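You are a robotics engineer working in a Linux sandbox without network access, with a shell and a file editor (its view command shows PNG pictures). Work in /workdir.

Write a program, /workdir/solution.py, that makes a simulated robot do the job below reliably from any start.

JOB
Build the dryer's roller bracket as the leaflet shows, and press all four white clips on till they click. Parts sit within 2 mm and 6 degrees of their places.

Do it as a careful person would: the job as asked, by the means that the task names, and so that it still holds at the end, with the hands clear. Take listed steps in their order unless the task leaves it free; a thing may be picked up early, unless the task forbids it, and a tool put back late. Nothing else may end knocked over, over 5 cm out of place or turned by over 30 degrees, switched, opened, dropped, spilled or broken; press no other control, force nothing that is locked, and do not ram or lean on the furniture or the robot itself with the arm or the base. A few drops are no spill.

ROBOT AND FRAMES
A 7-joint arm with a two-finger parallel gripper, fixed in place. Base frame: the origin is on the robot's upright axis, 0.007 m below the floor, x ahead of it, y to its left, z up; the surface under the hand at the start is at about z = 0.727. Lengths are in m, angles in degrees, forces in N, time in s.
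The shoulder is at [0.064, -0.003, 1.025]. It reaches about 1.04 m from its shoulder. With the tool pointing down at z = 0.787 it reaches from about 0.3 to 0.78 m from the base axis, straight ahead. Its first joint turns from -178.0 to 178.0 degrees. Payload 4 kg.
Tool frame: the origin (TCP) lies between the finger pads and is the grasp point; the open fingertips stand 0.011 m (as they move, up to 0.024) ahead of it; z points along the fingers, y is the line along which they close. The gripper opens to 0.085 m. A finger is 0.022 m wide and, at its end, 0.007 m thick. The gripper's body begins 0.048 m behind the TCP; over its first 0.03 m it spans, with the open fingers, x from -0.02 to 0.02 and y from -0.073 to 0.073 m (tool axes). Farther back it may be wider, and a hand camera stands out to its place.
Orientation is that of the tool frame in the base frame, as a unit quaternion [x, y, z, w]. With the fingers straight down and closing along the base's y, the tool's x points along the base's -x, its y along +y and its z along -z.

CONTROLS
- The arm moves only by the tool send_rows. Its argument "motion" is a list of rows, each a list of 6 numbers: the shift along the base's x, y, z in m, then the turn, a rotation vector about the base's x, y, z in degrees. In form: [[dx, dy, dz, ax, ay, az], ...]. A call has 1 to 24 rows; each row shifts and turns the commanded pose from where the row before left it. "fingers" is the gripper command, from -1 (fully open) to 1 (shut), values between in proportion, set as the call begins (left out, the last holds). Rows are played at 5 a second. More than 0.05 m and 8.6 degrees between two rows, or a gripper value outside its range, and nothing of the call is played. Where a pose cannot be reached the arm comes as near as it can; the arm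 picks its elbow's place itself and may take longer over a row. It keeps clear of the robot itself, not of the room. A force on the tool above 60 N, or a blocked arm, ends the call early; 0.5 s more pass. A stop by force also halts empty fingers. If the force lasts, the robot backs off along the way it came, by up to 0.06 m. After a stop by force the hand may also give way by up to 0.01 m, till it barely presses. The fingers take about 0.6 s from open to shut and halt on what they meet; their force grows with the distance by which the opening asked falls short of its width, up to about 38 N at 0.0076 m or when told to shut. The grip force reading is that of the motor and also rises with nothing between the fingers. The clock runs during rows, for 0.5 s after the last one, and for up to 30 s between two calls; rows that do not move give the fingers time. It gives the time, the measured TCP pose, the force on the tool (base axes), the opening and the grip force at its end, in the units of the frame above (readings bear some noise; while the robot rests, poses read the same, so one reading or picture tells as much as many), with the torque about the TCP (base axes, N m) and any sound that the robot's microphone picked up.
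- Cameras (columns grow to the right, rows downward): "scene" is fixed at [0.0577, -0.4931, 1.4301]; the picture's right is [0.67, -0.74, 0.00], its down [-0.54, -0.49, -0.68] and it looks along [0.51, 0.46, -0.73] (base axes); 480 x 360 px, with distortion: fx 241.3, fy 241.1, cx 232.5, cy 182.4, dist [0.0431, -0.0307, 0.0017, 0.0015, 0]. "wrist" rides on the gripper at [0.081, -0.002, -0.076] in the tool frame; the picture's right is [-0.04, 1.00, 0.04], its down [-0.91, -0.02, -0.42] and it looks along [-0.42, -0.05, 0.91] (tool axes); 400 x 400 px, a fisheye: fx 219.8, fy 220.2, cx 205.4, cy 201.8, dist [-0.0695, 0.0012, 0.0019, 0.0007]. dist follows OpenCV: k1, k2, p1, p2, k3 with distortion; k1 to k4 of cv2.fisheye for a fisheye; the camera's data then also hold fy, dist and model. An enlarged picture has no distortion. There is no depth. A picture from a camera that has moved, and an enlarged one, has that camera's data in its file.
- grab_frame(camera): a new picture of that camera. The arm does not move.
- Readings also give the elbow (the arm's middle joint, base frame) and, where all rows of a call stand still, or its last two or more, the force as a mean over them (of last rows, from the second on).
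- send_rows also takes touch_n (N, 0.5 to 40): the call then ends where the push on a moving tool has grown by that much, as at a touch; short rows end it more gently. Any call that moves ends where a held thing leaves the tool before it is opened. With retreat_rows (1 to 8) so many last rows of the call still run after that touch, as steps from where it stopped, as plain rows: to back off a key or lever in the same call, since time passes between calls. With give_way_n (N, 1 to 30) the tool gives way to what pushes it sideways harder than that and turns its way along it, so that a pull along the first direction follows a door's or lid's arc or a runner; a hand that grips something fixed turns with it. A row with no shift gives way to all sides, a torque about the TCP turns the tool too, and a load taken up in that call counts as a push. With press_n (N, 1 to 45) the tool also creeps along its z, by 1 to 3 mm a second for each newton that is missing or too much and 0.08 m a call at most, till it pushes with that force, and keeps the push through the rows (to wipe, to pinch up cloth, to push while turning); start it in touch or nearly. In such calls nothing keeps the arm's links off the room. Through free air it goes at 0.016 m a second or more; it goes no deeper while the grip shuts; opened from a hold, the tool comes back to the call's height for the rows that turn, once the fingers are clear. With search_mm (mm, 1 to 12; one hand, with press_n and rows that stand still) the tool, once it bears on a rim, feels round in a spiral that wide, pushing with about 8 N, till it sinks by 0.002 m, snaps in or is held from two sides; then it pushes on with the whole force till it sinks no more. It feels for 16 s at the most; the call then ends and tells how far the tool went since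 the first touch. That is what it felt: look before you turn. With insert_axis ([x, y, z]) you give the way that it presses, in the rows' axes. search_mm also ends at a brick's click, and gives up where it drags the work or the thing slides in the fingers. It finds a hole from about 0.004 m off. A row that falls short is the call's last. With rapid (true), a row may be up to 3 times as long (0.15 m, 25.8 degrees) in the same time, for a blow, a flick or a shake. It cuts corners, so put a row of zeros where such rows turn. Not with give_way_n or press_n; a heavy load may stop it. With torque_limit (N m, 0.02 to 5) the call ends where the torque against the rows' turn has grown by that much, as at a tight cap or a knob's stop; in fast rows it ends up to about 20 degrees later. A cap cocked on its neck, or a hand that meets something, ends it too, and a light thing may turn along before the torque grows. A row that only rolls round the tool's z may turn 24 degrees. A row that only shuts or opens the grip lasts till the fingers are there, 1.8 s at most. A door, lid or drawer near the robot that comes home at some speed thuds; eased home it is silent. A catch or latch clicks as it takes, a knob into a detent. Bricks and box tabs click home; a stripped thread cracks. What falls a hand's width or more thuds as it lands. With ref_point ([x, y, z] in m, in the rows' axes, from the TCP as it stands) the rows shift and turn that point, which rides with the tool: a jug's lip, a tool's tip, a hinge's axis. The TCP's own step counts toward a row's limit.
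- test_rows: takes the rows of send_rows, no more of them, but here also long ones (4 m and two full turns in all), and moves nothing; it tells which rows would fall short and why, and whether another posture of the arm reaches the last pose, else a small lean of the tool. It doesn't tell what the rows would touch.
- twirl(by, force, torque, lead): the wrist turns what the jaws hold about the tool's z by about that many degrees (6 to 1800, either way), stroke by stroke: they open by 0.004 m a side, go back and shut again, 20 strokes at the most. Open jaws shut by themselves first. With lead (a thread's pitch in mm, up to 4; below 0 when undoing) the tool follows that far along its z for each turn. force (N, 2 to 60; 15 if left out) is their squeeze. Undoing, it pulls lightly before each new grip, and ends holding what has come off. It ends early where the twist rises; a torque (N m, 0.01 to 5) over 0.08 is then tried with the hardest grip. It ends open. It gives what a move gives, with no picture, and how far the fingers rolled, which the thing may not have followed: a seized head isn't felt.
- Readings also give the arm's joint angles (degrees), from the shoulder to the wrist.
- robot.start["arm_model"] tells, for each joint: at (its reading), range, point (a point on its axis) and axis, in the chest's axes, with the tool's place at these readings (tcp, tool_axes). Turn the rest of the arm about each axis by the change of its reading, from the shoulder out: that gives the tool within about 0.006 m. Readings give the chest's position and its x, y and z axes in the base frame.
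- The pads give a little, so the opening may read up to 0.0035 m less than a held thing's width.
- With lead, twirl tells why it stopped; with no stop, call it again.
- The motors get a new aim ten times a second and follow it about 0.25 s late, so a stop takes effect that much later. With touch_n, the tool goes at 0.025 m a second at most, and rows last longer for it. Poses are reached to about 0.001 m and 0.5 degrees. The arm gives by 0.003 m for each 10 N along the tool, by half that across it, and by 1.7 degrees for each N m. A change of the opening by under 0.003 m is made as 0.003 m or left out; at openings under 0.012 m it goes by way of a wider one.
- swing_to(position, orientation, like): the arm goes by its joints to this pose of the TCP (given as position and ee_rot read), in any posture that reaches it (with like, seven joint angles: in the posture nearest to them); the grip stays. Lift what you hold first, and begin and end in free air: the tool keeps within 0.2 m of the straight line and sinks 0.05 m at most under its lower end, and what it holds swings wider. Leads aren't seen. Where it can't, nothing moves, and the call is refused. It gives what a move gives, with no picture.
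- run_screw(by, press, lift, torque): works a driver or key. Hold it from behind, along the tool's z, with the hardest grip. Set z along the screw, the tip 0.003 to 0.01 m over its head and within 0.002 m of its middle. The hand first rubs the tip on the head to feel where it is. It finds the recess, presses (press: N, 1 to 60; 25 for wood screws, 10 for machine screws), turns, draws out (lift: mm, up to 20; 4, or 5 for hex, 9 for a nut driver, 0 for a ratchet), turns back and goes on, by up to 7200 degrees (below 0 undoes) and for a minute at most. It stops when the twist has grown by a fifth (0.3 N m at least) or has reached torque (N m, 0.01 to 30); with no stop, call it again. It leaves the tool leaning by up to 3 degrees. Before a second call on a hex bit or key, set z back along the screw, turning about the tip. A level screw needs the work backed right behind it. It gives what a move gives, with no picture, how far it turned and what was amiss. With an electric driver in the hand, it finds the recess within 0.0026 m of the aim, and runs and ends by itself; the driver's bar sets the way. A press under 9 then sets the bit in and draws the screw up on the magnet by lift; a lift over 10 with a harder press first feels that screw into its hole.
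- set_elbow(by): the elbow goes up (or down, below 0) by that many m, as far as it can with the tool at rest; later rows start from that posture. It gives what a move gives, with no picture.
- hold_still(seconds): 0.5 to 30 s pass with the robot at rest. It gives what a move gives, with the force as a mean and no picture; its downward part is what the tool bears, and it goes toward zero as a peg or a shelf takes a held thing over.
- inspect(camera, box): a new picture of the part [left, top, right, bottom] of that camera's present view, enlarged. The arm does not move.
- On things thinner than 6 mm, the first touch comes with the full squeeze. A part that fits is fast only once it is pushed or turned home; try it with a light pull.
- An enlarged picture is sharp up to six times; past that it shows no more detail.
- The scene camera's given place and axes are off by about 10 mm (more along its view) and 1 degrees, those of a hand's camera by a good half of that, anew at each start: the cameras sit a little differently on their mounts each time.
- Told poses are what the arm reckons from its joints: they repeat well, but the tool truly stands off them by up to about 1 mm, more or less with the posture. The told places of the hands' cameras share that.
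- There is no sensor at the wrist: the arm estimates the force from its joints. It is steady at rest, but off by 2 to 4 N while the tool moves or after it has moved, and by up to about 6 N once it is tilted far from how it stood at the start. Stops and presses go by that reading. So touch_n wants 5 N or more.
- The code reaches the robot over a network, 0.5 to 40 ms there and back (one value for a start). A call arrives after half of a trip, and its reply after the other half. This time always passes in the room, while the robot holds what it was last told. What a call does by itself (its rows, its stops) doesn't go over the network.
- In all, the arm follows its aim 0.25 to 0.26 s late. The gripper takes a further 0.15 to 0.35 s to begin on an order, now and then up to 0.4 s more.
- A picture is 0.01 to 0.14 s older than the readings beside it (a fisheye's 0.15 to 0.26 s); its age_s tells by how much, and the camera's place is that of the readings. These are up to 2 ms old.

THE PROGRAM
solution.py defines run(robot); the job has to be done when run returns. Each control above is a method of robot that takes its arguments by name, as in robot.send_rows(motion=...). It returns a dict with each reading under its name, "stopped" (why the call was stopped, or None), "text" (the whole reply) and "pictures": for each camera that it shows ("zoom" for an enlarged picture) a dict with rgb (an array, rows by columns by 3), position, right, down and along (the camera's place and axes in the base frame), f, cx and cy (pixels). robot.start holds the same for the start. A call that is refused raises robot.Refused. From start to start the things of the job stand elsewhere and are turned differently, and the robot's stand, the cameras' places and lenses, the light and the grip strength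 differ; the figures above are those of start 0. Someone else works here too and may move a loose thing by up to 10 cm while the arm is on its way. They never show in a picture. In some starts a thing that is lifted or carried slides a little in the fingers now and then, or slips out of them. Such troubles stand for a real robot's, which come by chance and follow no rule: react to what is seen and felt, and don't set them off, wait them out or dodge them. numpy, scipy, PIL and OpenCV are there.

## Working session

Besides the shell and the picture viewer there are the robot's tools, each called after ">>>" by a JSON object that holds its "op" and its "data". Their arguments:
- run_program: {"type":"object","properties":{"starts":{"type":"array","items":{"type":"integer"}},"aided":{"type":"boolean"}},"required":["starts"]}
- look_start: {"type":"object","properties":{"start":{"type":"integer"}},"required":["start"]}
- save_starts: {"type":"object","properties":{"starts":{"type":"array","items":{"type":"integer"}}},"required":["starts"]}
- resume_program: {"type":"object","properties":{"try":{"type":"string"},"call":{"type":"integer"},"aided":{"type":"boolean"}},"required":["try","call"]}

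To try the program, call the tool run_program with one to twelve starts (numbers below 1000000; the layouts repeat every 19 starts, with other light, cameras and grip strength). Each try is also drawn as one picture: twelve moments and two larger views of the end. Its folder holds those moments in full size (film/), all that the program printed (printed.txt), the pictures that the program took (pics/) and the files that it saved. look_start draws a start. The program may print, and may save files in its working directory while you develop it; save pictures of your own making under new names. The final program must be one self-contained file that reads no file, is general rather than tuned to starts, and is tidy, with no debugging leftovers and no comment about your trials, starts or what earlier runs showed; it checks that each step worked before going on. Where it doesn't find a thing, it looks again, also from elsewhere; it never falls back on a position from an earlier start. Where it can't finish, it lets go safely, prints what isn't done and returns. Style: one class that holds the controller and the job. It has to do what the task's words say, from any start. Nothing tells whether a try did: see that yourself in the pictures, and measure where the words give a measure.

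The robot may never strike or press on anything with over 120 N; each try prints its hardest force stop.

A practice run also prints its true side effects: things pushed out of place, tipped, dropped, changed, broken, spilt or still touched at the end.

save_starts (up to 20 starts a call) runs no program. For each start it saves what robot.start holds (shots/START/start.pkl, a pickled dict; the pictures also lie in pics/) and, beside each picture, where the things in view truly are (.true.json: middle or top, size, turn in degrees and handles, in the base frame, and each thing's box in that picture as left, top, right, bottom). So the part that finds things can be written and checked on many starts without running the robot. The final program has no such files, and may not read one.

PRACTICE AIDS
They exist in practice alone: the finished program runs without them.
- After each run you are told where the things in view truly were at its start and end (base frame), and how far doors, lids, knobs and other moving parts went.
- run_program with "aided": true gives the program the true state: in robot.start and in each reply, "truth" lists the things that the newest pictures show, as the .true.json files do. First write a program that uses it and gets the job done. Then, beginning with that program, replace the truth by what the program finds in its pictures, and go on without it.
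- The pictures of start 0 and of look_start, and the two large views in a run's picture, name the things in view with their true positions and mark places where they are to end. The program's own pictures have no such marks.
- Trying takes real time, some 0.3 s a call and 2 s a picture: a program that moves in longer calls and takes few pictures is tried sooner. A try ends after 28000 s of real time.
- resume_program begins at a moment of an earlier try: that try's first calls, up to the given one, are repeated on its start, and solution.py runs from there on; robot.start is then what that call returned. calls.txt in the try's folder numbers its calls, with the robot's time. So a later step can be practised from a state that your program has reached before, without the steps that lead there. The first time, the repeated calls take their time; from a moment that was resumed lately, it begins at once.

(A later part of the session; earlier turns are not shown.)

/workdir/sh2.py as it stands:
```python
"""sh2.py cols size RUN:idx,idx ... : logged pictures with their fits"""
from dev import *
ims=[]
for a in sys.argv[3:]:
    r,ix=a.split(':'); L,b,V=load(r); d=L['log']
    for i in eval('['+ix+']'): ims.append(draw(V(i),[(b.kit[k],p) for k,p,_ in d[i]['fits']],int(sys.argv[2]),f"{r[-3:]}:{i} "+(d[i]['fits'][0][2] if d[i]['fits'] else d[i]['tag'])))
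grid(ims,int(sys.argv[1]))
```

```bash
cd /workdir && cat > t11.py <<'E'
import re,glob,collections,sys
import numpy as np
D=collections.defaultdict(list)
for r in sorted(sum((glob.glob('runs/'+g) for g in sys.argv[1:]),[])):
    cur=None;feel=low=None
    for l in open(r+'/log.txt'):
        m=re.match(r'\[(\d+) \d+s p(-?\d+)\] (.*)',l)
        if not m: continue
        t=m[3]; w=t.split(); n=[float(x) for x in re.findall(r'-?\d+\.?\d*',t)]
        if w[0]=='=====': cur=t[6:]; feel=low=None
        elif w[0]=='feel': feel=n
        elif w[0]=='lowered': low=n
        elif w[0]=='seated' and low:
            D[cur].append((feel[3],feel[6],low[2],low[5],n[0],n[3],r[5:],m[1])); low=None
for k,v in D.items():
    a=np.array([x[:6] for x in v]); print(k,len(v),'feelz',np.percentile(a[:,0],[0,50,90,100]).round(1),'lowz',np.percentile(a[:,2],[0,50,90,100]).round(1),'F',np.percentile(a[:,3],[50,100]).round(1))
    for x in v:
        if x[2]>2.5: print('    ',x)
E
python3 t11.py '036_*' '042_*' '041_*' '035_*'; python3 sh2.py 3 420 042_start256:136,137,138,139,140,141
```

```text
('bushing', 'first shaft', 20.6) 25 feelz [-0.1  0.4  0.9  1.1] lowz [-0.8  0.4  0.8  1.2] F [0.8 5. ]
('bushing', 'pivot', 20.6) 26 feelz [0.  0.4 0.9 1.1] lowz [-0.3  0.4  0.9  1.2] F [0.9 2.7]
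('bushing', 'second shaft', 20.6) 26 feelz [0.1 0.6 1.1 1.3] lowz [-0.2  0.5  1.   1.4] F [0.7 2.4]
('arm', 'stud', 32.7) 26 feelz [-0.2  0.4  0.8  1. ] lowz [-0.1  0.5  0.9  1.1] F [-1.4  0.3]
('washer', 'first shaft', 32.6) 24 feelz [-0.1  0.3  0.8  0.9] lowz [-0.4  0.4  0.7  0.8] F [1.  3.5]
('washer', 'second shaft', 32.6) 24 feelz [-0.4  0.5  0.8  1.1] lowz [-0.3  0.4  0.8  0.9] F [0.6 2.3]
('washer', 'stud', 36.2) 24 feelz [-0.   0.5  0.8  1. ] lowz [0.1 0.4 0.8 1. ] F [0.6 3. ]
('roller', 'first shaft', 35.0) 24 feelz [-0.2  0.6  1.   1.2] lowz [-0.   0.4  0.6  1.4] F [0.2 4.2]
('roller', 'second shaft', 35.0) 24 feelz [0.  0.6 0.8 0.9] lowz [-0.6  0.4  0.6  0.8] F [0.2 2.5]
('pulley', 'stud', 38.6) 25 feelz [-0.   0.4  0.9  1. ] lowz [-0.2  0.3  0.7  1.1] F [0.3 2.7]
('washer', 'first shaft', 57.0) 23 feelz [-0.3  0.5  1.2  1.2] lowz [-0.3  0.4  1.   2.9] F [0.6 3.2]
     (1.07, 0.0, 2.89, 2.6, 0.94, 1.0, '042_start225', '339')
('washer', 'second shaft', 57.0) 22 feelz [-0.   0.6  1.1  1.1] lowz [-0.   0.5  0.9  1. ] F [0.2 2.9]
('clip', 'first shaft', 60.7) 22 feelz [-0.1  0.5  1.   1.1] lowz [-0.1  0.5  1.2  6.1] F [ 0.4 10.4]
     (1.13, 3.8, 6.14, 10.4, 0.76, 1.13, '041_start205', '463')
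('clip', 'second shaft', 60.7) 20 feelz [-0.4  0.3  1.   1.2] lowz [-0.1  0.5  0.9  2.2] F [1.  6.1]
('clip', 'pivot', 36.9) 22 feelz [-0.3  0.5  1.1  1.2] lowz [0.1 0.4 1.6 4.5] F [1.  7.4]
     (1.02, -0.3, 3.78, 4.5, 0.85, 1.59, '036_start305', '480')
     (1.14, 2.8, 4.49, 7.4, 0.23, -2.79, '042_start256', '493')
('clip', 'stud', 59.6) 21 feelz [-0.   0.6  0.9  1.1] lowz [-0.1  0.4  0.8  0.9] F [0.5 2.6]
```

View /workdir/v/m.png

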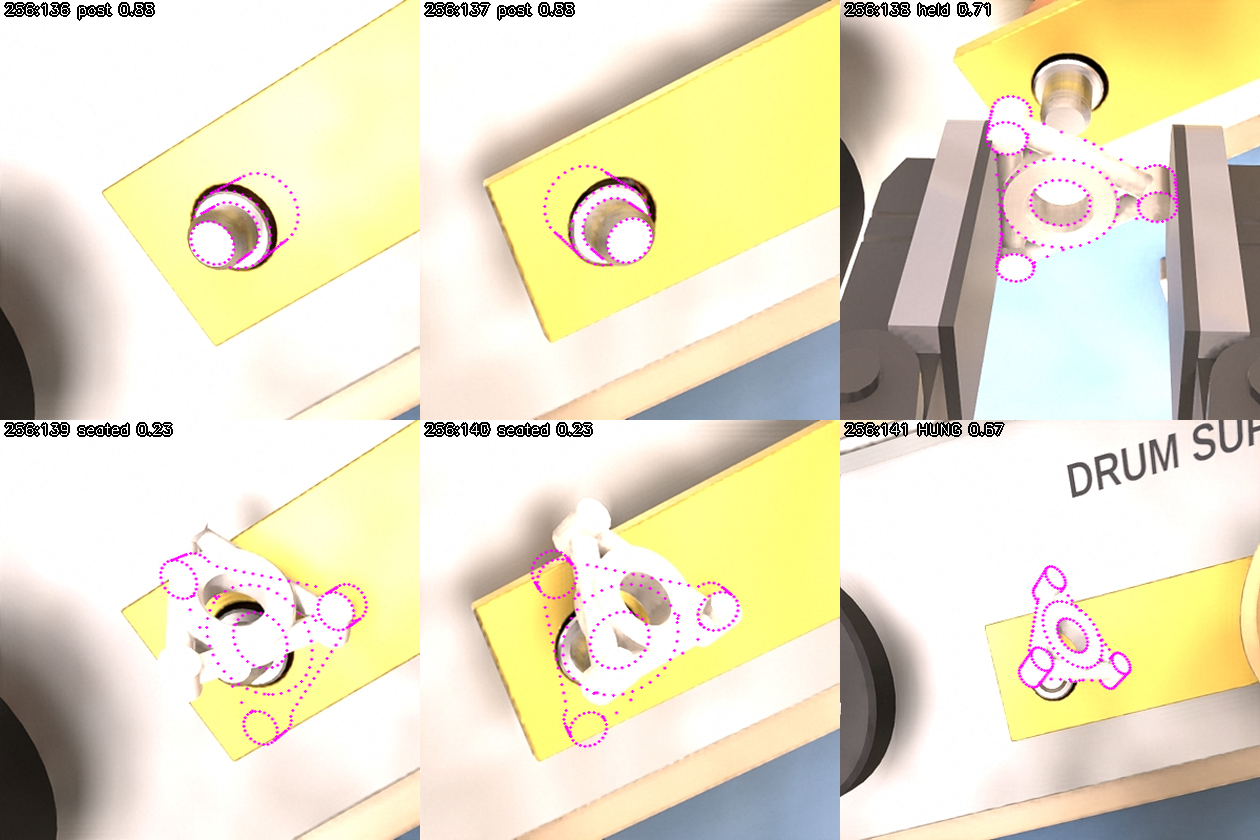

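```bash
cd /workdir; awk '$1>=482 && $1<=489' runs/042_start256/moves.txt | cut -c1-220; echo; awk '$1>=451 && $1<=459' runs/041_start205/moves.txt | cut -c1-220; echo; awk '$1>=469 && $1<=476' runs/036_start305/moves.txt | cut -c1-220; echo; awk '$1>=328 && $1<=335' runs/042_start225/moves.txt | cut -c1-220; grep -n -A12 "^def entry_of\|^def top_of" src/*.py | cut -c1-160
```

```text
483 lower<put_on<mount_part 2 [ 0.47 -0.04 -8.43]  [ 487.5 -471.9  802. ] F [2.4, 0.1, 2.8] op 24.4 36.9 [-43  58  12  59 -11  64 -10] 
484 settle<lower<put_on 3 [ 0.    0.   -3.73] {'touch_n': 8} [ 487.9 -472.1  798.3] F [2.6, 0.2, 2.0] op 24.4 36.6 [-43  58  12  59 -11  64 -10] 
485 settle<lower<put_on 4 [-0.09  0.14  0.05]  [ 487.7 -471.4  799.1] F [1.4, 1.1, 1.0] op 24.4 36.5 [-43  58  12  59 -11  64 -10] 
486 feel_in<lower<put_on 24 [-0.  -0.  -4.5]  [ 487.7 -472.3  795.1] F [0.8, -0.6, 2.8] op 24.4 34.9 [-43  58  12  59 -11  64 -10] 
487 lower<put_on<mount_part 3 [ 0.11 -0.68 -3.35] {'touch_n': 10} [ 487.8 -472.3  795.1] F [-0.2, 1.0, 7.4] op 24.4 35.3 [-43  58  12  59 -11  64 -10] 
488 let_go<mount_part<assemble<b 3 [0. 0. 0.] {'fingers': 0.19039163582033658} [ 488.2 -472.2  795.2] F [1.2, 0.2, 0.1] op 34.7 0.0 [-43  58  12  59 -11  64 -10] 
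489 withdraw<let_go<mount_part 4 [ 0.    0.   53.27]  [ 488.  -472.9  844.7] F [0.8, 0.1, 0.9] op 34.7 0.1 [-43  55  12  56 -10  70 -10] 

452 travel<put_on<_dropping 9 [ 25.8  -75.29  -6.18]  [635.7 130.7 840.9] F [-0.4, 1.5, 1.9] op 25.9 34.8 [  6  50 -14  70  12  62 -40] 
454 lower<put_on<_dropping 2 [ 2.47 -1.39 -6.62]  [637.9 129.5 834.8] F [0.2, 2.2, 1.0] op 25.9 34.6 [  5  49 -15  72  13  59 -38] 
455 settle<lower<put_on 3 [ 0.    0.   -3.92] {'touch_n': 8} [638.1 129.6 829.8] F [0.0, 1.9, 1.4] op 25.9 34.2 [  5  50 -15  72  13  58 -38] 
456 feel_in<lower<put_on 24 [ 0.  -0.  -4.5]  [637.8 129.8 826.7] F [-0.4, 1.2, 3.8] op 25.9 35.2 [  5  50 -14  72  13  58 -38] 
457 lower<put_on<_dropping 4 [-0.29  0.33 -5.12] {'touch_n': 10} [637.8 129.8 826.6] F [-2.5, 0.6, 10.4] op 25.7 34.7 [  5  50 -14  72  13  58 -38] 
458 let_go<mount_part<_m<assembl 3 [0. 0. 0.] {'fingers': 0.1597941575891264} [637.8 129.6 826.6] F [0.6, 1.4, 2.3] op 35.6 0.0 [  5  50 -14  72  13  58 -38] 
459 withdraw<let_go<mount_part 3 [ 0.    0.   26.49]  [637.2 129.3 847.5] F [-0.3, 1.4, 1.1] op 35.6 0.1 [  5  48 -15  72  13  60 -38] 

469 travel<put_on<mount_part 8 [ 68.14 -11.5  -31.  ]  [665.8 165.3 811. ] F [1.3, 1.1, -0.6] op 25.1 36.9 [  8  57 -16  60  15  64  20] 
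471 lower<put_on<mount_part 2 [ 0.4   0.91 -8.42]  [665.7 166.  802.4] F [-0.4, 0.0, 1.3] op 25.1 37.1 [  8  56 -15  64  15  60  18] 
472 settle<lower<put_on 3 [ 0.    0.   -3.85] {'touch_n': 8} [666.  166.3 798.2] F [0.7, 0.4, -1.1] op 25.1 37.6 [  9  57 -15  64  15  60  18] 
473 feel_in<lower<put_on 24 [ 0.  -0.  -4.5]  [665.6 166.1 794.8] F [-1.7, 0.3, -0.3] op 25.1 37.1 [  8  57 -16  64  16  60  17] 
474 lower<put_on<mount_part 3 [-0.23  0.16 -3.45] {'touch_n': 10} [665.6 165.9 794.1] F [-3.9, -1.2, 4.5] op 25.1 37.6 [  8  57 -16  64  16  59  17] 
475 let_go<mount_part<assemble<b 3 [0. 0. 0.] {'fingers': 0.17096348129137362} [665.6 165.9 794.1] F [-0.5, -0.3, -1.2] op 35.7 0.0 [  8  57 -16  64  16  59  17] 
476 withdraw<let_go<mount_part 4 [ 0.    0.   51.22]  [666.1 166.1 842.2] F [0.0, 0.9, 0.1] op 35.7 0.0 [  8  54 -17  62  16  65  18] 

328 travel<put_on<mount_part 9 [ 49.83 -50.46 -12.09]  [763.8 166.5 833. ] F [0.9, -0.3, -1.8] op 25.0 37.8 [14 66  4 33 -4 76  0] 
330 lower<put_on<mount_part 2 [-0.39  0.07 -8.46]  [763.4 166.  824.2] F [1.0, 0.2, -0.4] op 25.0 38.0 [14 67  4 34 -4 74  0] 
331 settle<lower<put_on 4 [  0.     0.   -12.28] {'touch_n': 8} [763.  166.1 811.9] F [1.1, 0.2, 0.7] op 25.0 38.0 [14 67  4 35 -4 73  0] 
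332 feel_in<lower<put_on 24 [ 0.   -0.   -2.61]  [762.9 166.6 810.5] F [1.8, -0.2, 0.0] op 25.0 37.7 [14 67  4 35 -4 72  0] 
333 lower<put_on<mount_part 3 [-0.11  0.08  0.18] {'touch_n': 10} [763.1 166.9 812.5] F [2.1, 0.6, 2.6] op 14.7 0.6 [14 67  4 35 -4 73  0] ['stopped in row 3: the held thing left the tool; the commanded pose is now the m
334 let_go<mount_part<assemble<b 3 [0. 0. 0.] {'fingers': 0.17367277416839177} [763.1 166.9 812.5] F [1.9, 0.2, 0.4] op 34.9 0.1 [14 67  4 35 -4 73  0] 
335 withdraw<let_go<mount_part 3 [ 0.    0.   32.15]  [763.3 167.1 844.4] F [2.1, 0.6, 1.0] op 34.9 0.0 [14 66  4 32 -4 77  0] 
src/d_shapes.py:122:def top_of(step):
src/d_shapes.py-123-    return POSTS[posts_of(step)[-1]].shoulder + TIP_LENGTH
src/d_shapes.py-124-
src/d_shapes.py-125-
src/d_shapes.py:126:def entry_of(step):
src/d_shapes.py-127-    """The height from which on a post guides the step's part."""
src/d_shapes.py-128-    return top_of(step) - TIP_LENGTH * (step.kind != "clip")
src/d_shapes.py-129-
src/d_shapes.py-130-
src/d_shapes.py-131-def finger_corners(hand, opening):
src/d_shapes.py-132-    return carry(hand, [(x, y, fingertip(opening)) for x in (-FINGER_HALF_WIDTH, FINGER_HALF_WIDTH)
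src/d_shapes.py-133-                        for y in (-opening / 2 - 7, opening / 2 + 7)])
src/d_shapes.py-134-
src/d_shapes.py-135-
src/d_shapes.py-136-def fingertip(opening):
src/d_shapes.py-137-    return float(np.interp(opening, *FINGERTIPS))
src/d_shapes.py-138-
```

```bash
cd /workdir && cat src/d_shapes.py src/e_detect.py
```

```text
# ---------------------------------------------------------------- the kit

def rectangle(half_length, near, far, z):
    corners = [(-half_length, near, z), (half_length, near, z), (half_length, far, z), (-half_length, far, z)]
    return [(corners[k - 1], corners[k]) for k in range(4)]


def upright(x, y, radius, bottom, top):
    return (x, y, bottom), (x, y, top), radius


def stepped_post(x, y, foot, shoulder, radius=5.95, tip=4.15):
    top = shoulder + TIP_LENGTH
    return dict(rims=[(x, y, radius, foot), (x, y, radius, shoulder), (x, y, tip, shoulder), (x, y, tip - 1, top)],
                walls=[upright(x, y, radius, foot, shoulder), upright(x, y, tip, shoulder, top - 1.8)],
                tubes=[(x, y, -1, radius, 0, shoulder), (x, y, -1, tip, 0, top - 1)])


def clip_drawing():
    """A hub in a triangle of rods, with a knob at each corner."""
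    knobs = [14.1 * direction(90 + 120 * k) + 3 * UP for k in range(3)]
    rods = [np.linspace(knobs[k - 1], knobs[k], 9)[1:-1] for k in range(3)]
    return dict(rims=[(x, y, 2.8, z) for x, y, _ in knobs for z in (0, 6)]
                + [(0, 0, 8.4, 0.4), (0, 0, 8.4, 5.6), (0, 0, 4.3, 5.3)],
                walls=[(rod[0], rod[-1], 2.2) for rod in rods] + [upright(x, y, 2.8, 0, 6) for x, y, _ in knobs],
                tubes=[(0, 0, 4.3, 8.4, 0.7, 5.3)] + [(x, y, -1, 2.8, 0, 6) for x, y, _ in knobs]
                + [(x, y, -1, 2.2, 1.4, 4.6) for x, y, _ in np.vstack(rods)])


def joined(*pieces):
    return {key: [item for piece in pieces for item in piece.get(key, ())]
            for key in ("rims", "walls", "lines", "tubes", "blocks")}


@cache
def make_kit(scale):
    """The edge models of the bracket and its parts, each standing on z = 0."""
    posts = {name: stepped_post(**vars(post)) for name, post in POSTS.items()}
    drawings = dict(
        posts,
        bracket=joined(
            *(post for name, post in posts.items() if name != "stud"),
            dict(rims=[(x, y, 3.9, 22) for x in (-149, 149) for y in (-36, 33)],
                 lines=rectangle(164.85, -54.8, 54.8, 16.9) + rectangle(157.8, -44.7, 43.2, 20.6)
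                 + [((-157.8, 43.2, 35), (157.8, 43.2, 35))],
                 blocks=[((-158, 43.2, 0), (158, 45.5, 35))])),
        arm=joined(
            stepped_post(0, 0, 3.5, 26.8),
            dict(rims=[(-72, 0, 6.5, 3.5), (42, 0, 4, 3.5)],
                 lines=list(np.array(rectangle(70, -14, 14, 3.5)) - (17, 0, 0)),
                 blocks=[((-64, -12, 3), (36, 12, 3.5))])),
        bushing=dict(rims=[(0, 0, 10.45, 11.7), (0, 0, 7.1, 12), (0, 0, 10.45, 0.3)],
                     walls=[upright(0, 0, 10.45, 0, 12)], tubes=[(0, 0, 6.3, 10.45, 0.3, 11.7)]),
        washer=dict(rims=[(0, 0, 13.5, 2), (0, 0, 6.4, 1.9), (0, 0, 13.5, 0.3)],
                    tubes=[(0, 0, 6.4, 13.6, 0.2, 2.1)]),
        roller=dict(rims=[(0, 0, 28.9, 20.5), (0, 0, 20.9, 22), (0, 0, 11, 22), (0, 0, 6.3, 21.3), (0, 0, 28.9, 1.4)],
                    walls=[upright(0, 0, 28.9, 1.4, 20.5)], tubes=[(0, 0, 6.3, 28.9, 1.4, 20.5)]),
        pulley=dict(rims=[(0, 0, 24.5, 19.7), (0, 0, 6.3, 19.5), (0, 0, 24.65, 1.3)],
                    walls=[upright(0, 0, 21.3, 2, 18)], tubes=[(0, 0, 6.3, 21.3, 0, 19), (0, 0, 7, 24.5, 18, 19.7)]),
        clip=clip_drawing())
    return {kind: make_shape(scale, **drawing) for kind, drawing in drawings.items()}


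def over_arm(offsets):
    """Whether points, given in x and y from the arm's stud, lie over its plate."""
    return np.all(np.abs(offsets + (17, 0)) < (70, 14), axis=-1)


def make_part(kind, pose, score):
    """A loose part; a stray one has left the place where it was laid out, and `shove` is how it was last shoved."""
    return SimpleNamespace(kind=kind, pose=pose, score=score, stray=False, upside_down=False, shove=None)


def on_edge(part):
    return part.kind in ("clip", "washer") and tilt_of(part.pose) > 55


def overturned(part):
    return part.kind == "arm" and tilt_of(part.pose) > 122


def by_knobs(kind, yaw):
    """Whether fingers at this yaw take a clip by two knobs rather than by a knob and the side across from it."""
    return kind == "clip" and yaw % 60 != 0


def width_at(kind, yaw):
    return KNOB_SPAN if by_knobs(kind, yaw) else PARTS[kind].width


def freedom(kind, across, along, tilt):
    """The doubt about a part's pose; a round part's turn about its axis is left alone."""
    return across, across, along, tilt, tilt, 6 * bool(PARTS[kind].period)


@cache
def stances(kind, scale, tipped):
    """The ways in which a part may lie on the plane z = 0."""
    size = PARTS[kind]
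    if not tipped:
        return [pose_at(yaw=yaw) for yaw in range(0, size.period or 1, 2 if kind == "arm" else 10)]
    if kind == "arm":
        turns = [(way, tilt, 0) for tilt in (-155, -125, -110, -92, -45, 45, 92, 110, 125, 155)
                 for way in range(0, 360, 3)]
    elif kind == "clip":
        turns = [(way, tilt, yaw) for tilt in (25, 45, 65, 90) for way in range(0, 360, 30 if tilt < 60 else 15)
                 for yaw in range(0, 120, 30 if tilt < 60 else 120)]
    else:
        turns = [(way, tilt, 0) for tilt in (15, 30, 45, 65, 90) for way in range(0, 360, 45 if tilt < 40 else 12)]
    poses = [pose_at(yaw=way) @ pose_at(yaw=yaw, turn=(tilt, 0, 0)) for way, tilt, yaw in turns]
    points = make_kit(scale)[kind].points
    return [shifted(pose, -np.r_[pose[:2, 2] * size.height / 2 * scale, (points @ pose[2, :3]).min()])
            for pose in poses]


def posts_of(step):
    """The posts that pass through a step's part."""
    return ("stop pin", "pivot") if step.kind == "arm" else (step.post,)


def top_of(step):
    return POSTS[posts_of(step)[-1]].shoulder + TIP_LENGTH


def entry_of(step):
    """The height from which on a post guides the step's part."""
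    return top_of(step) - TIP_LENGTH * (step.kind != "clip")


def finger_corners(hand, opening):
    return carry(hand, [(x, y, fingertip(opening)) for x in (-FINGER_HALF_WIDTH, FINGER_HALF_WIDTH)
                        for y in (-opening / 2 - 7, opening / 2 + 7)])


def fingertip(opening):
    return float(np.interp(opening, *FINGERTIPS))


def hand_boxes(width, gap):
    """Corner pairs of the room that the hand takes while it closes by `gap` a side onto a width."""
    tip, inner, outer = fingertip(width), width / 2, width / 2 + gap
    half = np.array([[(-11, inner, -99), (11, outer + 8, tip)], [(-11, inner, -99), (11, outer + 15, tip - 18)],
                     [(-20, inner, -99), (20, outer + 32, tip - 38)], [(-20, -1, -99), (20, 73, -48)],
                     [(-50, -1, -250), (50, 55, -84)]])
    return np.vstack([half, np.sort(half * (1, -1, 1), axis=1)])

# ---------------------------------------------------------------- finding things

def depth_in(mat, points):
    """How far inside the mat's rim some points lie."""
    return np.min((mat.length / 2, mat.width / 2) - np.abs(local(mat.pose, points)[..., :2]), axis=-1)


def red_patches(plan, within):
    """The reddest patches in a part of a plan that are about as large as a washer."""
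    red = redness(plan.rgb) * (within & plan.valid)
    level = max(0.6 * ndimage.gaussian_filter(red, 2.5 / plan.pitch).max(), 0.04)
    return [blob for blob in blobs(plan, red > level) if 16 < blob.width <= blob.length < 42]


def washer_edges(view, point, scale):
    """The edges, at scale 1, of the washer nearest a point; None if there is none."""
    plan = make_plan(view, pose_at(point), 60, 0.5)
    reds = red_patches(plan, True)
    if not reds:
        return None
    red = min(reds, key=lambda blob: norm(blob.pose[:3, 3] - point))
    guess = plan.eye + (red.pose[:3, 3] - plan.eye) * 27.4 * scale / red.width - UP
    fit = fit_shape([view], make_kit(scale)["washer"], pose_at(guess), (5, 5, 8, 0, 0, 0))
    if fit.score < 0.6:
        return None
    fit.edges[0].points = fit.edges[0].points / scale
    return fit.edges[0]


def fit_part(views, kind, shape, pose):
    """Fits a part that lies in any way near a pose."""
    fits = [fit_shape(views, shape, pose, freedom(kind, 3, 4, 5))]
    if kind == "clip" and 10 < tilt_of(pose) < 70:
        fits.append(fit_shape(views, shape, pose, (3, 3, 4, 10, 10, 15), (3, 2, 2, 1.2, 1.2, 0.7, 0.5)))
    if kind == "arm" and fits[0].score < SURE:
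        fits += [fit_shape(views, shape, pose @ pose_at(rise * UP, turn=(roll, 0, 0)), freedom(kind, 6, 15, 10),
                           (6, 4, 3, 2, 1.2, 0.7, 0.5)) for rise in (0, 12) for roll in (0, -18, 18)]
    return max(fits, key=score_of)


def ring(radius, z, count=24):
    return np.array([radius * direction(yaw) + z * UP for yaw in np.arange(count) * 360 / count])


def shows(view, point, radius):
    return in_picture(view, project(view, point + ring(radius, 0))).all()


def colour_at(view, points):
    return np.median(sample(view.rgb, project(view, points)[None])[0], axis=0)


def rim_colours(view, shape, pose):
    """The colours just inside and just outside a shape's silhouette, all the way round."""
    hull = cv2.convexHull(project(view, carry(pose, shape.points)).astype(np.float32))[:, 0]
    hull = np.vstack([hull, hull[:1]])
    lengths = np.r_[0, np.cumsum(norm(np.diff(hull, axis=0)))]
    rim = np.column_stack([np.interp(np.linspace(0, lengths[-1], 32), lengths, axis) for axis in hull.T])
    middle = rim.mean(axis=0)
    return sample(view.rgb, middle + np.multiply.outer((0.86, 1.2), rim - middle)).astype(float)


def is_yellow_strip(view, pose, scale):
    """Whether a view is yellower along an arm's plate than beyond its two ends."""
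    def yellowness(*xs):
        return excess(colour_at(view, carry(pose, [(x * scale, 0, 2) for x in xs])), 1, 2)

    return min(yellowness(-60, -50, -40) - yellowness(-97, -105, -113),
               yellowness(16, 24, 32) - yellowness(63, 71, 79)) > 0.04


def has_colour(view, kind, shape, pose, scale):
    """Whether a part of this kind, lying so, would have the colours that the view shows."""
    size = PARTS[kind]
    height = (3.5 if kind == "arm" else size.height) * np.clip(0.5 + unit(local(pose, view.pose[:3, 3]))[2], 0, 1)
    face, inner = (colour_at(view, carry(pose, ring(radius, height) * scale)) for radius in (size.face, 15))
    warmth = excess(face, 0, 2)
    glare = face[0] > 248 and tilt_of(pose) < 20
    dark_rim = face.sum() < 0.65 * inner.sum() or (tilt_of(pose) > 60 and face.max() < 120)
    if kind == "arm" and tilt_of(pose) > 60:
        return is_yellow_strip(view, pose, scale)
    if kind == "bushing":
        inside, outside = excess(rim_colours(view, shape, pose), 0, 2)
        return warmth > 0.12 - 0.04 * glare and redness(face) < 0.28 and np.percentile(inside - outside, 30) > 0.05
    return dict(washer=redness(face) > 0.1 or (glare and warmth > 0.1), clip=-0.12 < warmth < 0.2, roller=dark_rim,
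                arm=warmth > 0.03 or glare, pulley=(warmth > 0.03 or glare) and not dark_rim)[kind]


def plan_under(view, height, pitch):
    """The plan of what a view shows at some height."""
    ray = view.pose[:3, :3] @ np.r_[(np.array(view.rgb.shape[1::-1]) / 2 - view.centre) / view.focal, 1]
    return make_plan(view, pose_at(view.pose[:3, 3] + ray * (height - view.pose[2, 3]) / ray[2]), 170, pitch)


def peaks_of(plan, scores, spacing, least):
    """Scores and points of the peaks in a plan, the highest first."""
    peaks = (scores == ndimage.maximum_filter(scores, spacing)) & (scores > least)
    return sorted(zip(scores[peaks], plan.points[peaks]), key=lambda peak: -peak[0])


def likely_places(view, kind, shape, height, tipped=False):
    """Scores and points of the places where a view may show a part's top at this height."""
    plan = plan_under(view, height, 0.8)
    field, far_below, scores = edge_field(plan), plan.points[plan.valid].mean(axis=0) - 1000 * UP, 0.0
    for pose in stances(kind, 1, tipped):
        if tilt_of(pose) < 80:
            points, tangents = outline(view, shape, shifted(pose, far_below))
            scores = np.maximum(scores, match_edges(field, carry(pose, points) / plan.pitch, tangents @ pose[:3, :3].T))
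    if kind == "bushing":
        warmth = ndimage.median_filter(excess(plan.rgb, 0, 2) * (redness(plan.rgb) < 0.22), 3).clip(0.1)
        glow = ndimage.gaussian_filter(ndimage.white_tophat(warmth, 31) * plan.valid, 6)
        scores = np.maximum(scores * (glow > 0.02), (8 * glow).clip(0, 0.5) + glow)
    return peaks_of(plan, scores, 25, 0.2)[:4] if tipped else peaks_of(plan, scores, 25, 0.33)


def white_spots(view, height):
    """Scores and points of the places where a view shows something thin and whiter than its surroundings."""
    plan = plan_under(view, height, 0.8)
    white = ndimage.white_tophat(np.log(plan.rgb.min(axis=2) + 10.0), 21) * plan.valid
    return peaks_of(plan, ndimage.gaussian_filter(white, 6) - ndimage.gaussian_filter(white, 13), 25, 0.01)[:6]


def lumps(view, radius, height):
    """Scores and points of the places where a view shows anything of about this size."""
    plan = plan_under(view, height, radius / 8)
    image = contrast(plan.rgb)
    xx, xy, yy = (20 * ndimage.gaussian_filter(image - image.mean(axis=(0, 1)), (4.5, 4.5, 0), order=(k, 2 - k, 0))
                  for k in range(3))
    return peaks_of(plan, np.sum(xx * yy - xy ** 2, axis=2) * plan.valid, 13, 6)[:14]


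def spaced(points):
    """The points that lie well apart from all earlier ones."""
    return [point for index, point in enumerate(points)
            if all(norm((point - other)[:2]) > 10 for other in points[:index])]
```

```bash
cd /workdir && awk -F'[][ ]' '$2>=316 && $2<=345' runs/042_start5000/log.txt | cut -c1-140 | head -14; echo; awk -F'[][ ]' '$2>=388 && $2<=410' runs/042_start243/log.txt | cut -c1-140 | head -13; python3 -m pyflakes --version; python3 -m pycodestyle --version; cat ed.py
```

```text
[316 547s p95] seated pulley 0.85 [-0.05  0.01  0.35] miss 0.07
[316 547s p95] turned [ 0.  0. -0.]
[316 547s p95] checkpoint 316
[316 547s p95] ===== ('washer', 'first shaft', 57.0)
[318 551s p96] examine washer 0.97 [521.53  14.1  740.52] tilt 0.03
[320 554s p97] hover washer 0.93 [0.   0.01 0.68] miss 0.00
[320 554s p97] plan 0.36 0.0 gap 8 lean 5.0 slack 298.62
[323 559s p97] closed -10.18 0.0 [-0.32  0.01  3.34] [-1.6, 0.2, -0.2]
[326 562s p97] ===== ('washer', 'first shaft', 57.0)
[328 565s p98] examine washer 0.98 [523.41  15.69 740.52] tilt 0.3
[330 568s p99] hover washer 0.87 [-0.01 -0.07  0.26] miss 0.14
[330 568s p99] plan 0.36 0.0 gap 8 lean 5.0 slack 296.75
[333 573s p99] closed -0.18 42.2 [-0.09  0.   -0.05] [-0.2, 0.4, 0.3]
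[339 581s p101] post first shaft 0.82 [-0.16 -0.48 -0.32] miss 0.08

[388 658s p115] seated washer 0.93 [0.55 0.25 0.89] miss 0.13
[388 658s p115] turned [0. 0. 0.]
[388 658s p115] checkpoint 388
[388 658s p115] ===== ('clip', 'first shaft', 60.7)
[390 661s p116] examine clip 0.71 [ 563.86 -231.77  741.23] tilt 0.57
[392 664s p117] hover clip 0.18 [0.45 1.06 0.93] miss 0.44
[395 667s p119] zoom clip 0.72 [ 563.77 -230.85  741.78] tilt 1.0
[395 667s p119] found clip 0.72 [ 563.77 -230.85  741.78] tilt 1.0
[395 667s p119] candidates 0.72
[395 667s p119] ===== ('clip', 'first shaft', 60.7)
[397 672s p120] examine clip 0.74 [ 564.41 -231.12  741.39] tilt 0.57
[399 675s p121] hover clip 0.74 [0.01 0.15 0.2 ] miss 0.22
[399 675s p121] plan 0.22 0.0 gap 8 lean 0.0 slack 178.87
import re
def sub(f,old,new):
    s=open('/workdir/src/'+f).read(); assert s.count(old)==1,(f,old,s.count(old)); open('/workdir/src/'+f,'w').write(s.replace(old,new))
def fn(f,name,new):
    """replace a function or method (with its decorator left alone)"""
    s=open('/workdir/src/'+f).read(); m=re.search(r'^( *)def '+name+r'\(.*?\n(?=\n*(?:\1[^ \n]|[^ \n]|\Z))',s,re.S|re.M); assert m,name
    open('/workdir/src/'+f,'w').write(s[:m.start()]+new.lstrip('\n')+s[m.end():])
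def add(f,new): open('/workdir/src/'+f,'a').write(new)
python3.13: No module named pyflakes
python3.13: No module named pycodestyle
```

```bash
cd /workdir && cat src/c_geom.py
```

```text
# ---------------------------------------------------------------- geometry

def pose_at(point=(0, 0, 0), yaw=0.0, turn=(0, 0, 0)):
    """A pose at a point: yawed about z, then turned by a rotation vector."""
    pose = np.eye(4)
    pose[:3, :3] = (Rotation.from_rotvec(np.array(turn, float), degrees=True)
                    * Rotation.from_euler("z", yaw, degrees=True)).as_matrix()
    pose[:3, 3] = point
    return pose


def hand_pose(point, yaw, lean=0.0, offset=(0, 0, 0)):
    """The tool pose that has `point` at `offset` in the tool's frame.

    The camera is on the side that `yaw` points to; the fingers lean toward that side.
    """
    return (pose_at(point, yaw) @ pose_at(turn=(180, 0, 0)) @ pose_at(turn=(0, lean, 0))
            @ pose_at(-np.asarray(offset, float)))


def shifted(pose, shift):
    return pose_at(shift) @ pose


def carry(pose, points):
    """Points of the pose's frame, in the frame that the pose is given in."""
    return np.asarray(points, float) @ pose[:3, :3].T + pose[:3, 3]


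def local(pose, points):
    """Points in the pose's own frame."""
    return (np.asarray(points, float) - pose[:3, 3]) @ pose[:3, :3]


def turn_between(start, end):
    return Rotation.from_matrix(end[:3, :3] @ start[:3, :3].T).as_rotvec(degrees=True)


def heading(vector):
    return float(np.degrees(np.arctan2(vector[1], vector[0])))


def direction(yaw):
    return np.array([np.cos(np.radians(yaw)), np.sin(np.radians(yaw)), 0.0])


def tilt_of(pose):
    return float(np.degrees(np.arccos(np.clip(pose[2, 2], -1, 1))))


def wrap(angle, period=360.0):
    return (angle + period / 2) % period - period / 2


def norm(vectors):
    return np.linalg.norm(vectors, axis=-1)


def unit(vectors):
    return vectors / np.maximum(norm(vectors), 1e-9)[..., None]


def apart(first, second):
    """The level distance between two poses."""
    return float(norm(first[:2, 3] - second[:2, 3]))


def free_run(points, way, obstacles):
    """How far some points can slide along a level way before one that is free now meets something taller."""
    offsets = obstacles[:, None] - points
    ahead, taller = offsets @ way, offsets[..., 2] > 0
    free = ~np.any(taller & (norm(offsets[..., :2]) < 4), axis=0)
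    return float(ahead[(abs(offsets @ np.cross(UP, way)) < 2) & (ahead > 0) & taller & free].min(initial=np.inf))


# ---------------------------------------------------------------- pictures

def make_view(picture, mount):
    """A picture with its camera; `mount` corrects the camera's told pose."""
    told = pose_at(np.asarray(picture["position"]) * 1000)
    axes = np.column_stack([picture["right"], picture["down"], picture["along"]])
    told[:3, :3] = Rotation.from_matrix(axes).as_matrix()
    fisheye = np.asarray(picture["dist"]) if picture.get("model") == "fisheye" else None
    return SimpleNamespace(
        rgb=np.asarray(picture["rgb"], np.uint8), told=told, pose=told @ mount, fisheye=fisheye,
        focal=np.array([picture["f"], picture.get("fy", picture["f"])]),
        centre=np.array([picture["cx"], picture["cy"]]), screens=[])


def project(view, points):
    seen = local(view.pose, points)
    flat = seen[..., :2] / np.maximum(seen[..., 2:], 1e-3)
    if view.fisheye is not None:
        angle = np.arctan(norm(flat))
        bent = angle * np.polyval(np.r_[view.fisheye[::-1], 1], angle ** 2)
        flat = unit(flat) * bent[..., None]
    return flat * view.focal + view.centre


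def sample(image, pixels):
    pixels = np.clip(pixels, -1e4, 1e4).astype(np.float32)
    return cv2.remap(image, pixels[..., 0], pixels[..., 1], cv2.INTER_LINEAR,
                     borderMode=cv2.BORDER_REPLICATE)


def in_picture(view, pixels, margin=1):
    size = np.array(view.rgb.shape[1::-1])
    return np.all((pixels >= margin) & (pixels <= size - 1 - margin), axis=-1)


def make_plan(view, pose, half, pitch):
    """The picture laid on the xy plane of a pose, with `pitch` mm to a pixel."""
    steps = np.arange(-int(half / pitch), int(half / pitch) + 1) * pitch
    xs, ys = np.meshgrid(steps, steps)
    points = carry(pose, np.dstack([xs, ys, np.zeros_like(xs)]))
    pixels = project(view, points)
    shrink = pitch * view.focal[0] / abs(pose[2, 3] - view.pose[2, 3])
    smooth = cv2.GaussianBlur(view.rgb.astype(np.float32), (0, 0), max(0.4 * shrink, 0.4))
    return SimpleNamespace(rgb=sample(smooth, pixels), valid=in_picture(view, pixels),
                           points=points, pitch=pitch, eye=view.pose[:3, 3])


def mosaic(views, middle, half, pitch):
    """Joins views into one from far above, true at the height of its middle."""
    total, weights = 0, 1e-30
    for view in views:
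        plan = make_plan(view, pose_at(middle), half, pitch)
        weight = (plan.valid * np.exp(-(norm((plan.points - plan.eye)[..., :2]) / 50) ** 2))[..., None]
        total, weights = total + weight * plan.rgb, weights + weight
    rgb, height = (total / weights)[::-1].astype(np.uint8), 1e4
    return SimpleNamespace(rgb=rgb, pose=pose_at(middle + height * UP, turn=(180, 0, 0)), fisheye=None,
                           focal=np.full(2, height / pitch), centre=np.full(2, len(rgb) // 2), screens=[])


def excess(rgb, more, less):
    """How far one colour channel exceeds another, from -1 to 1."""
    return (rgb[..., more] - rgb[..., less]) / (rgb[..., more] + rgb[..., less] + 20)


def is_blue(rgb):
    return excess(rgb, 2, 0) > 0.07


def redness(rgb):
    return excess(rgb, 0, 1) - 0.35 * np.maximum(excess(rgb, 1, 2), 0)


def blobs(plan, mask):
    """The patches of a mask, holes filled, each with the rectangle around it."""
    labels, count = ndimage.label(ndimage.binary_fill_holes(mask & plan.valid))
    found = []
    for index, window in enumerate(ndimage.find_objects(labels), 1):
        points = plan.points[window][labels[window] == index]
        middle, size, yaw = cv2.minAreaRect(points[:, :2].astype(np.float32))
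        found.append(SimpleNamespace(
            pose=pose_at((*middle, points[0, 2]), yaw + 90 * (size[1] > size[0])),
            length=max(size) + plan.pitch, width=min(size) + plan.pitch,
            area=len(points) * plan.pitch ** 2))
    return found


# ---------------------------------------------------------------- edge models

def make_shape(scale, rims=(), walls=(), lines=(), tubes=(), blocks=()):
    """The edges of a thing, and the solids that hide some of them.

    rims: level circles (x, y, radius, z); walls: cylinders (start, end, radius); lines: pairs
    of points; tubes: upright solids (x, y, bore, radius, z0, z1); blocks: corner pairs.
    """
    points, tangents = [np.zeros((0, 3))], [np.zeros((0, 3))]
    for x, y, radius, z in rims:
        angles = np.linspace(0, 2 * np.pi, int(16 + 2.5 * radius), endpoint=False)
        spokes = np.column_stack([np.cos(angles), np.sin(angles), 0 * angles])
        points.append(spokes * radius + (x, y, z))
        tangents.append(np.cross(UP, spokes) * radius * angles[1])
    for start, end in np.array(lines, float):
        count = int(2 * np.sqrt(norm(end - start))) + 1
        points.append(start + np.outer((np.arange(count) + 0.5) / count, end - start))
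        tangents.append(np.tile((end - start) / count, (count, 1)))
    return SimpleNamespace(points=np.vstack(points) * scale, tangents=np.vstack(tangents),
                           walls=[[np.multiply(item, scale) for item in wall] for wall in walls],
                           tubes=np.array(tubes) * scale, blocks=np.array(blocks) * scale)


def hidden(shape, points, eye):
    """Which points the shape's solids hide from the eye, all in the shape's frame."""
    skin = 0.15
    rays = eye - points + 1e-9
    x, y, bore, radius, bottom, top = shape.tubes.reshape(-1, 6).T[..., None]
    enter, leave = np.clip(np.sort((np.array([bottom + skin, top - skin]) - points[:, 2]) / rays[:, 2], axis=0), 0, 1)
    start, way = points[:, :2] - np.dstack([x, y]), rays[:, :2]
    closest = np.clip(-np.sum(start * way, axis=-1) / np.sum(way * way, axis=-1), enter, leave)
    radii = [norm(start + way * at[..., None]) for at in (closest, enter, leave)]
    hit = np.any((leave > enter) & (radii[0] < radius - skin) & (np.maximum(*radii[1:]) > bore + skin), axis=0)
    for low, high in shape.blocks:
        span = np.sort([(low + skin - points) / rays, (high - skin - points) / rays], axis=0)
        hit |= np.maximum(span[0].max(axis=1), 0) < np.minimum(span[1].min(axis=1), 1)
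    return hit


def outline(view, shape, pose):
    """Points and tangents, in the shape's frame, of the edges that a view shows."""
    eye = local(pose, view.pose[:3, 3])
    points, tangents = [shape.points], [shape.tangents]
    for start, end, radius in shape.walls:
        axis = unit(end - start)
        sideways = np.cross(axis, eye - start)
        if norm(sideways) > radius + 0.2 * abs((eye - start) @ axis):
            share = radius / norm(sideways)
            line = np.linspace(start, end, int(np.sqrt(norm(end - start)) * 3) + 2)[1:-1]
            for side in (-1, 1):
                spoke = share * np.cross(unit(sideways), axis) + side * np.sqrt(1 - share ** 2) * unit(sideways)
                points.append(line + radius * spoke)
                tangents.append(np.tile((end - start) / len(line), (len(line), 1)))
    points, tangents = np.vstack(points), np.vstack(tangents)
    placed = carry(pose, points)
    shown = ~hidden(shape, points, eye) & in_picture(view, project(view, placed), 3)
    for screen, where in view.screens:
        shown &= ~hidden(screen, local(where, placed), local(where, view.pose[:3, 3]))
    return points[shown], tangents[shown]


def contrast(rgb):
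    """Colours in a space where a step means about the same in light and in shade."""
    red, green, blue = np.moveaxis(np.log(rgb.astype(np.float32) + 40) * 100, -1, 0)
    return np.dstack([(red + green + blue) / 3, red - green, (red + green) / 2 - blue])


def find_edges(view, image, pose, points, tangents, reach):
    """For each model point, the nearest clear edge across it within `reach` mm."""
    placed = carry(pose, points)
    pixels = project(view, placed)
    along = unit(project(view, carry(pose, points + 0.1 * tangents)) - pixels)
    across = along[:, ::-1] * (1, -1)
    per_mm = view.focal[0] / local(view.pose, placed)[:, 2]
    span = max(reach * np.median(per_mm), 2.5)
    steps = np.arange(-int(2 * span) - 2, int(2 * span) + 3) / 2
    ruler = pixels[:, None] + across[:, None] * steps[:, None]
    profile = np.mean([sample(image, ruler + along[:, None] * side) for side in (-3, -1, 1, 3)], axis=0)
    slope = norm(profile[:, 2:] - profile[:, :-2])
    before, here, after = slope[:, :-2], slope[:, 1:-1], slope[:, 2:]
    clear = here ** 2 / (here ** 2 + EDGE_STEP ** 2) * ((here >= before) & (here > after))
    merit = clear * here ** 0.3 * np.exp(-(steps[2:-2] / span) ** 2)
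    best = np.arange(len(points)), merit.argmax(axis=1)
    bend = np.minimum((before - 2 * here + after)[best], -1e-6)
    offset = steps[2:-2][best[1]] + np.clip((before - after)[best] / bend / 4, -0.25, 0.25)
    pixels = pixels + across * offset[:, None]
    row = pixels[:, None] + along[:, None] * np.array([[-1], [0], [1]])
    steep, flat = (np.sum((sample(image, row + way[:, None]) - sample(image, row - way[:, None])) ** 2, axis=(1, 2))
                   for way in (across, along))
    aligned = np.clip(1.4 * (steep - flat) / (steep + flat + 1e-6), 0, 1)
    return SimpleNamespace(view=view, points=points, across=across, per_mm=per_mm, span=span, pixels=pixels,
                           weight=clear[best] * aligned, burnt_out=profile[..., 0].min(axis=1) > GLARE)


def edge_errors(edges, pose, scale=1.0):
    """How many pixels the model's edges lie from the found ones."""
    shown = project(edges.view, carry(pose, edges.points * scale))
    return np.sum((shown - edges.pixels) * edges.across, axis=1)


def fit_shape(views, shape, pose, doubt, reaches=(2.0, 1.2, 0.7, 0.5)):
    """Moves a shape onto the edges in some views.

    `doubt` tells how far the pose may be off along and about its own axes. The result's
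    score is the share of the shape's outline that was found in place; `weakest` is that
    share among the edges of the direction that fared worst. Edges in glare hardly count.
    """
    images = [cv2.GaussianBlur(contrast(view.rgb), (0, 0), 0.9) for view in views]
    doubt, state, found = np.asarray(doubt, float), np.zeros(6), []

    def placed(values):
        return pose @ pose_at(values[:3] * doubt[:3], turn=values[3:] * doubt[3:])

    def errors(values):
        where = placed(values)
        return np.concatenate([edge_errors(edges, where) for edges in found])

    for reach in reaches:
        outlines = [outline(view, shape, placed(state)) for view in views]
        found = [find_edges(view, image, placed(state), *seen, reach)
                 for view, image, seen in zip(views, images, outlines) if len(seen[0]) > 8]
        if not found:
            return SimpleNamespace(pose=pose, score=0.0, weakest=0.0, edges=[])
        weight = np.concatenate([edges.weight for edges in found])
        slack = np.concatenate([np.full(len(edges.points), edges.span / 3) for edges in found])
        now = errors(state)
        slopes = np.column_stack([(errors(state + step) - now) / 0.01 for step in np.eye(6) * 0.01])
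        change = np.zeros(6)
        for _ in range(4):
            trust = slopes.T * (0.2 * weight / (1 + ((now + slopes @ change) / slack) ** 2) ** 2)
            change = -np.linalg.solve(trust @ slopes + np.eye(6), trust @ now + state)
        state = state + change
    near = np.concatenate([np.maximum(0.3 * edges.per_mm, 1.2) for edges in found])
    hits, across = weight * np.exp(-(errors(state) / near) ** 4), np.vstack([edges.across for edges in found])
    shown = 1 - 0.85 * np.concatenate([edges.burnt_out for edges in found])
    score = np.average(hits, weights=shown)
    weakest = min(np.average(hits, weights=shown * (across @ direction(yaw)[:2]) ** 4 + 1e-9)
                  for yaw in range(0, 180, 15))
    return SimpleNamespace(pose=placed(state), score=float(score), weakest=float(weakest), edges=found)


def score_of(fit):
    return fit.score


def edge_field(plan):
    """Each pixel's edge as a vector at twice its angle, of length 0 to 1."""
    image = cv2.GaussianBlur(contrast(plan.rgb), (0, 0), 0.8)
    down, right = np.gradient(image, axis=(0, 1))
    field = np.dstack([np.sum(right ** 2 - down ** 2, axis=2), np.sum(2 * right * down, axis=2)])
    field /= (ndimage.maximum_filter(norm(field), 3) + (1.5 * EDGE_STEP) ** 2)[..., None]
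    return (field * ndimage.binary_erosion(plan.valid, iterations=2)[..., None]).astype(np.float32)


def match_edges(field, points, tangents):
    """How well edges at `points` (pixels from the middle) match at each place of a field."""
    cells = np.round(points[:, :2]).astype(int)
    half = np.abs(cells).max(axis=0)
    angle = 2 * np.arctan2(tangents[:, 0], -tangents[:, 1])
    stamp = np.zeros((2 * half[1] + 1, 2 * half[0] + 1, 2), np.float32)
    shares = norm(tangents) / norm(tangents).sum()
    np.add.at(stamp, tuple((cells + half).T[::-1]), (np.array([np.cos(angle), np.sin(angle)]) * shares).T)
    return sum(cv2.filter2D(field[..., k], -1, stamp[..., k], borderType=cv2.BORDER_CONSTANT) for k in (0, 1))


def search_shape(view, shape, poses, radius, pitch):
    """Slides each pose level by up to `radius` to its best match; the best come first."""
    middle = carry(poses[0], shape.points).mean(axis=0)
    size = norm(carry(poses[0], shape.points) - middle).max()
    plan = make_plan(view, pose_at(middle), radius + 1.3 * size, pitch)
    field = edge_field(plan)
    allowed = norm(plan.points - middle) <= radius

    def laid(points):
        rays = points - plan.eye
        return plan.eye + rays * (middle[2] - plan.eye[2]) / rays[:, 2:]

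    found = []
    for pose in poses:
        points, tangents = outline(view, shape, pose)
        if len(points) > 8:
            flat = laid(carry(pose, points))
            scores = match_edges(field, (flat - middle) / pitch,
                                 laid(carry(pose, points + 0.1 * tangents)) - flat) * allowed
            best = np.unravel_index(scores.argmax(), scores.shape)
            found.append(SimpleNamespace(pose=shifted(pose, plan.points[best] - middle),
                                         score=float(scores[best])))
        else:
            found.append(SimpleNamespace(pose=pose, score=0.0))
    return sorted(found, key=lambda match: -match.score)


def distinct(matches):
    """The first few matches at each tilt that do not merely repeat an earlier one."""
    kept = []
    for match in matches:
        alike = [other.pose for other in kept if abs(tilt_of(other.pose) - tilt_of(match.pose)) < 1]
        if len(alike) < 4 and not any(apart(pose, match.pose) < 8 and norm(turn_between(pose, match.pose)) < 8
                                      and abs((pose - match.pose)[2, 3]) < 6 for pose in alike):
            kept.append(match)
    return kept


def triangulate(views, shape, poses, anchor):
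    """Slides a shape onto each view by itself, then puts its `anchor` where the sight lines meet."""
    fits = [fit_shape([view], shape, pose, (2, 2, 0.1, 0, 0, 0), (0.8, 0.5, 0.4)) for view, pose in zip(views, poses)]
    points = [carry(fit.pose, anchor) for fit in fits]
    rays = [unit(point - view.pose[:3, 3]) for view, point in zip(views, points)]
    across = [np.eye(3) - 0.999 * np.outer(ray, ray) for ray in rays]
    meeting = np.linalg.solve(sum(across), sum(matrix @ point for matrix, point in zip(across, points)))
    return SimpleNamespace(pose=shifted(fits[0].pose, meeting - points[0]), score=min(fit.score for fit in fits),
                           miss=float(2 * norm(across[0] @ (meeting - points[0]))))
```

```bash
cd /workdir; awk '$1>=319 && $1<=326' runs/042_start5000/moves.txt | cut -c1-260; awk -F'[][ ]' '$2>=696 && $2<=710' runs/042_start256/log.txt | cut -c1-140 | grep -E "examine|hover"; python3 sh2.py 4 330 042_start243:116,117,120,121
```

```text
319 travel<hover<approach 10 [ 80.77  -1.89 -54.82] {'fingers': -0.011224155115651113} [520.   13.9 787.7] F [-1.0, 0.3, -0.1] op 42.8 0.2 [ 13  38  16 109 -20  31  16] 
321 take<mount_part<assemble 2 [  0.22   0.07 -15.38] {'touch_n': 10} [521.   13.8 772.4] F [-0.9, -0.2, 0.7] op 42.8 0.0 [ 12  40  15 109 -21  28  17] 
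322 settle<take<mount_part 3 [ 0.   0.  -8.4] {'touch_n': 8} [520.4  14.1 763.8] F [0.0, -0.3, 0.9] op 42.8 0.1 [ 12  41  15 109 -21  27  17] 
323 close_on<take<mount_part<ass 4 [0. 0. 0.] {'fingers': 0.6005405507667019} [520.4  14.2 767.1] F [-1.6, 0.2, -0.2] op 16.8 0.0 [ 12  41  15 109 -21  28  17] ['stopped in row 3: the held thing left the tool; the commanded pose is now the measured one']
324 close_on<take<mount_part 2 [0. 0. 0.]  [520.4  14.2 767.2] F [-1.7, 0.1, 0.0] op 16.8 0.0 [ 12  41  15 109 -21  28  17] 
325 let_go<close_on<take<mount_p 3 [0. 0. 0.] {'fingers': -0.011224155115651113} [520.4  14.2 767.2] F [-1.2, 0.3, -1.1] op 42.8 0.0 [ 12  41  15 109 -21  28  17] 
326 withdraw<let_go<close_on 5 [ 0.    0.   76.15]  [520.6  14.  843.4] F [-0.7, -0.9, -1.8] op 42.8 0.0 [ 15  32  19 106 -16  39  13] 
[698 1213s p195] examine clip 0.49 [ 521.65 -382.2   731.2 ] tilt 1.18
[700 1223s p196] hover clip 0.14 [0.04 0.05 0.56] miss 0.03
[702 1227s p197] examine clip 0.69 [ 612.79 -185.74  740.63] tilt 0.99
[704 1232s p198] hover clip 0.66 [ 0.06 -0.09 -0.8 ] miss 0.13
```

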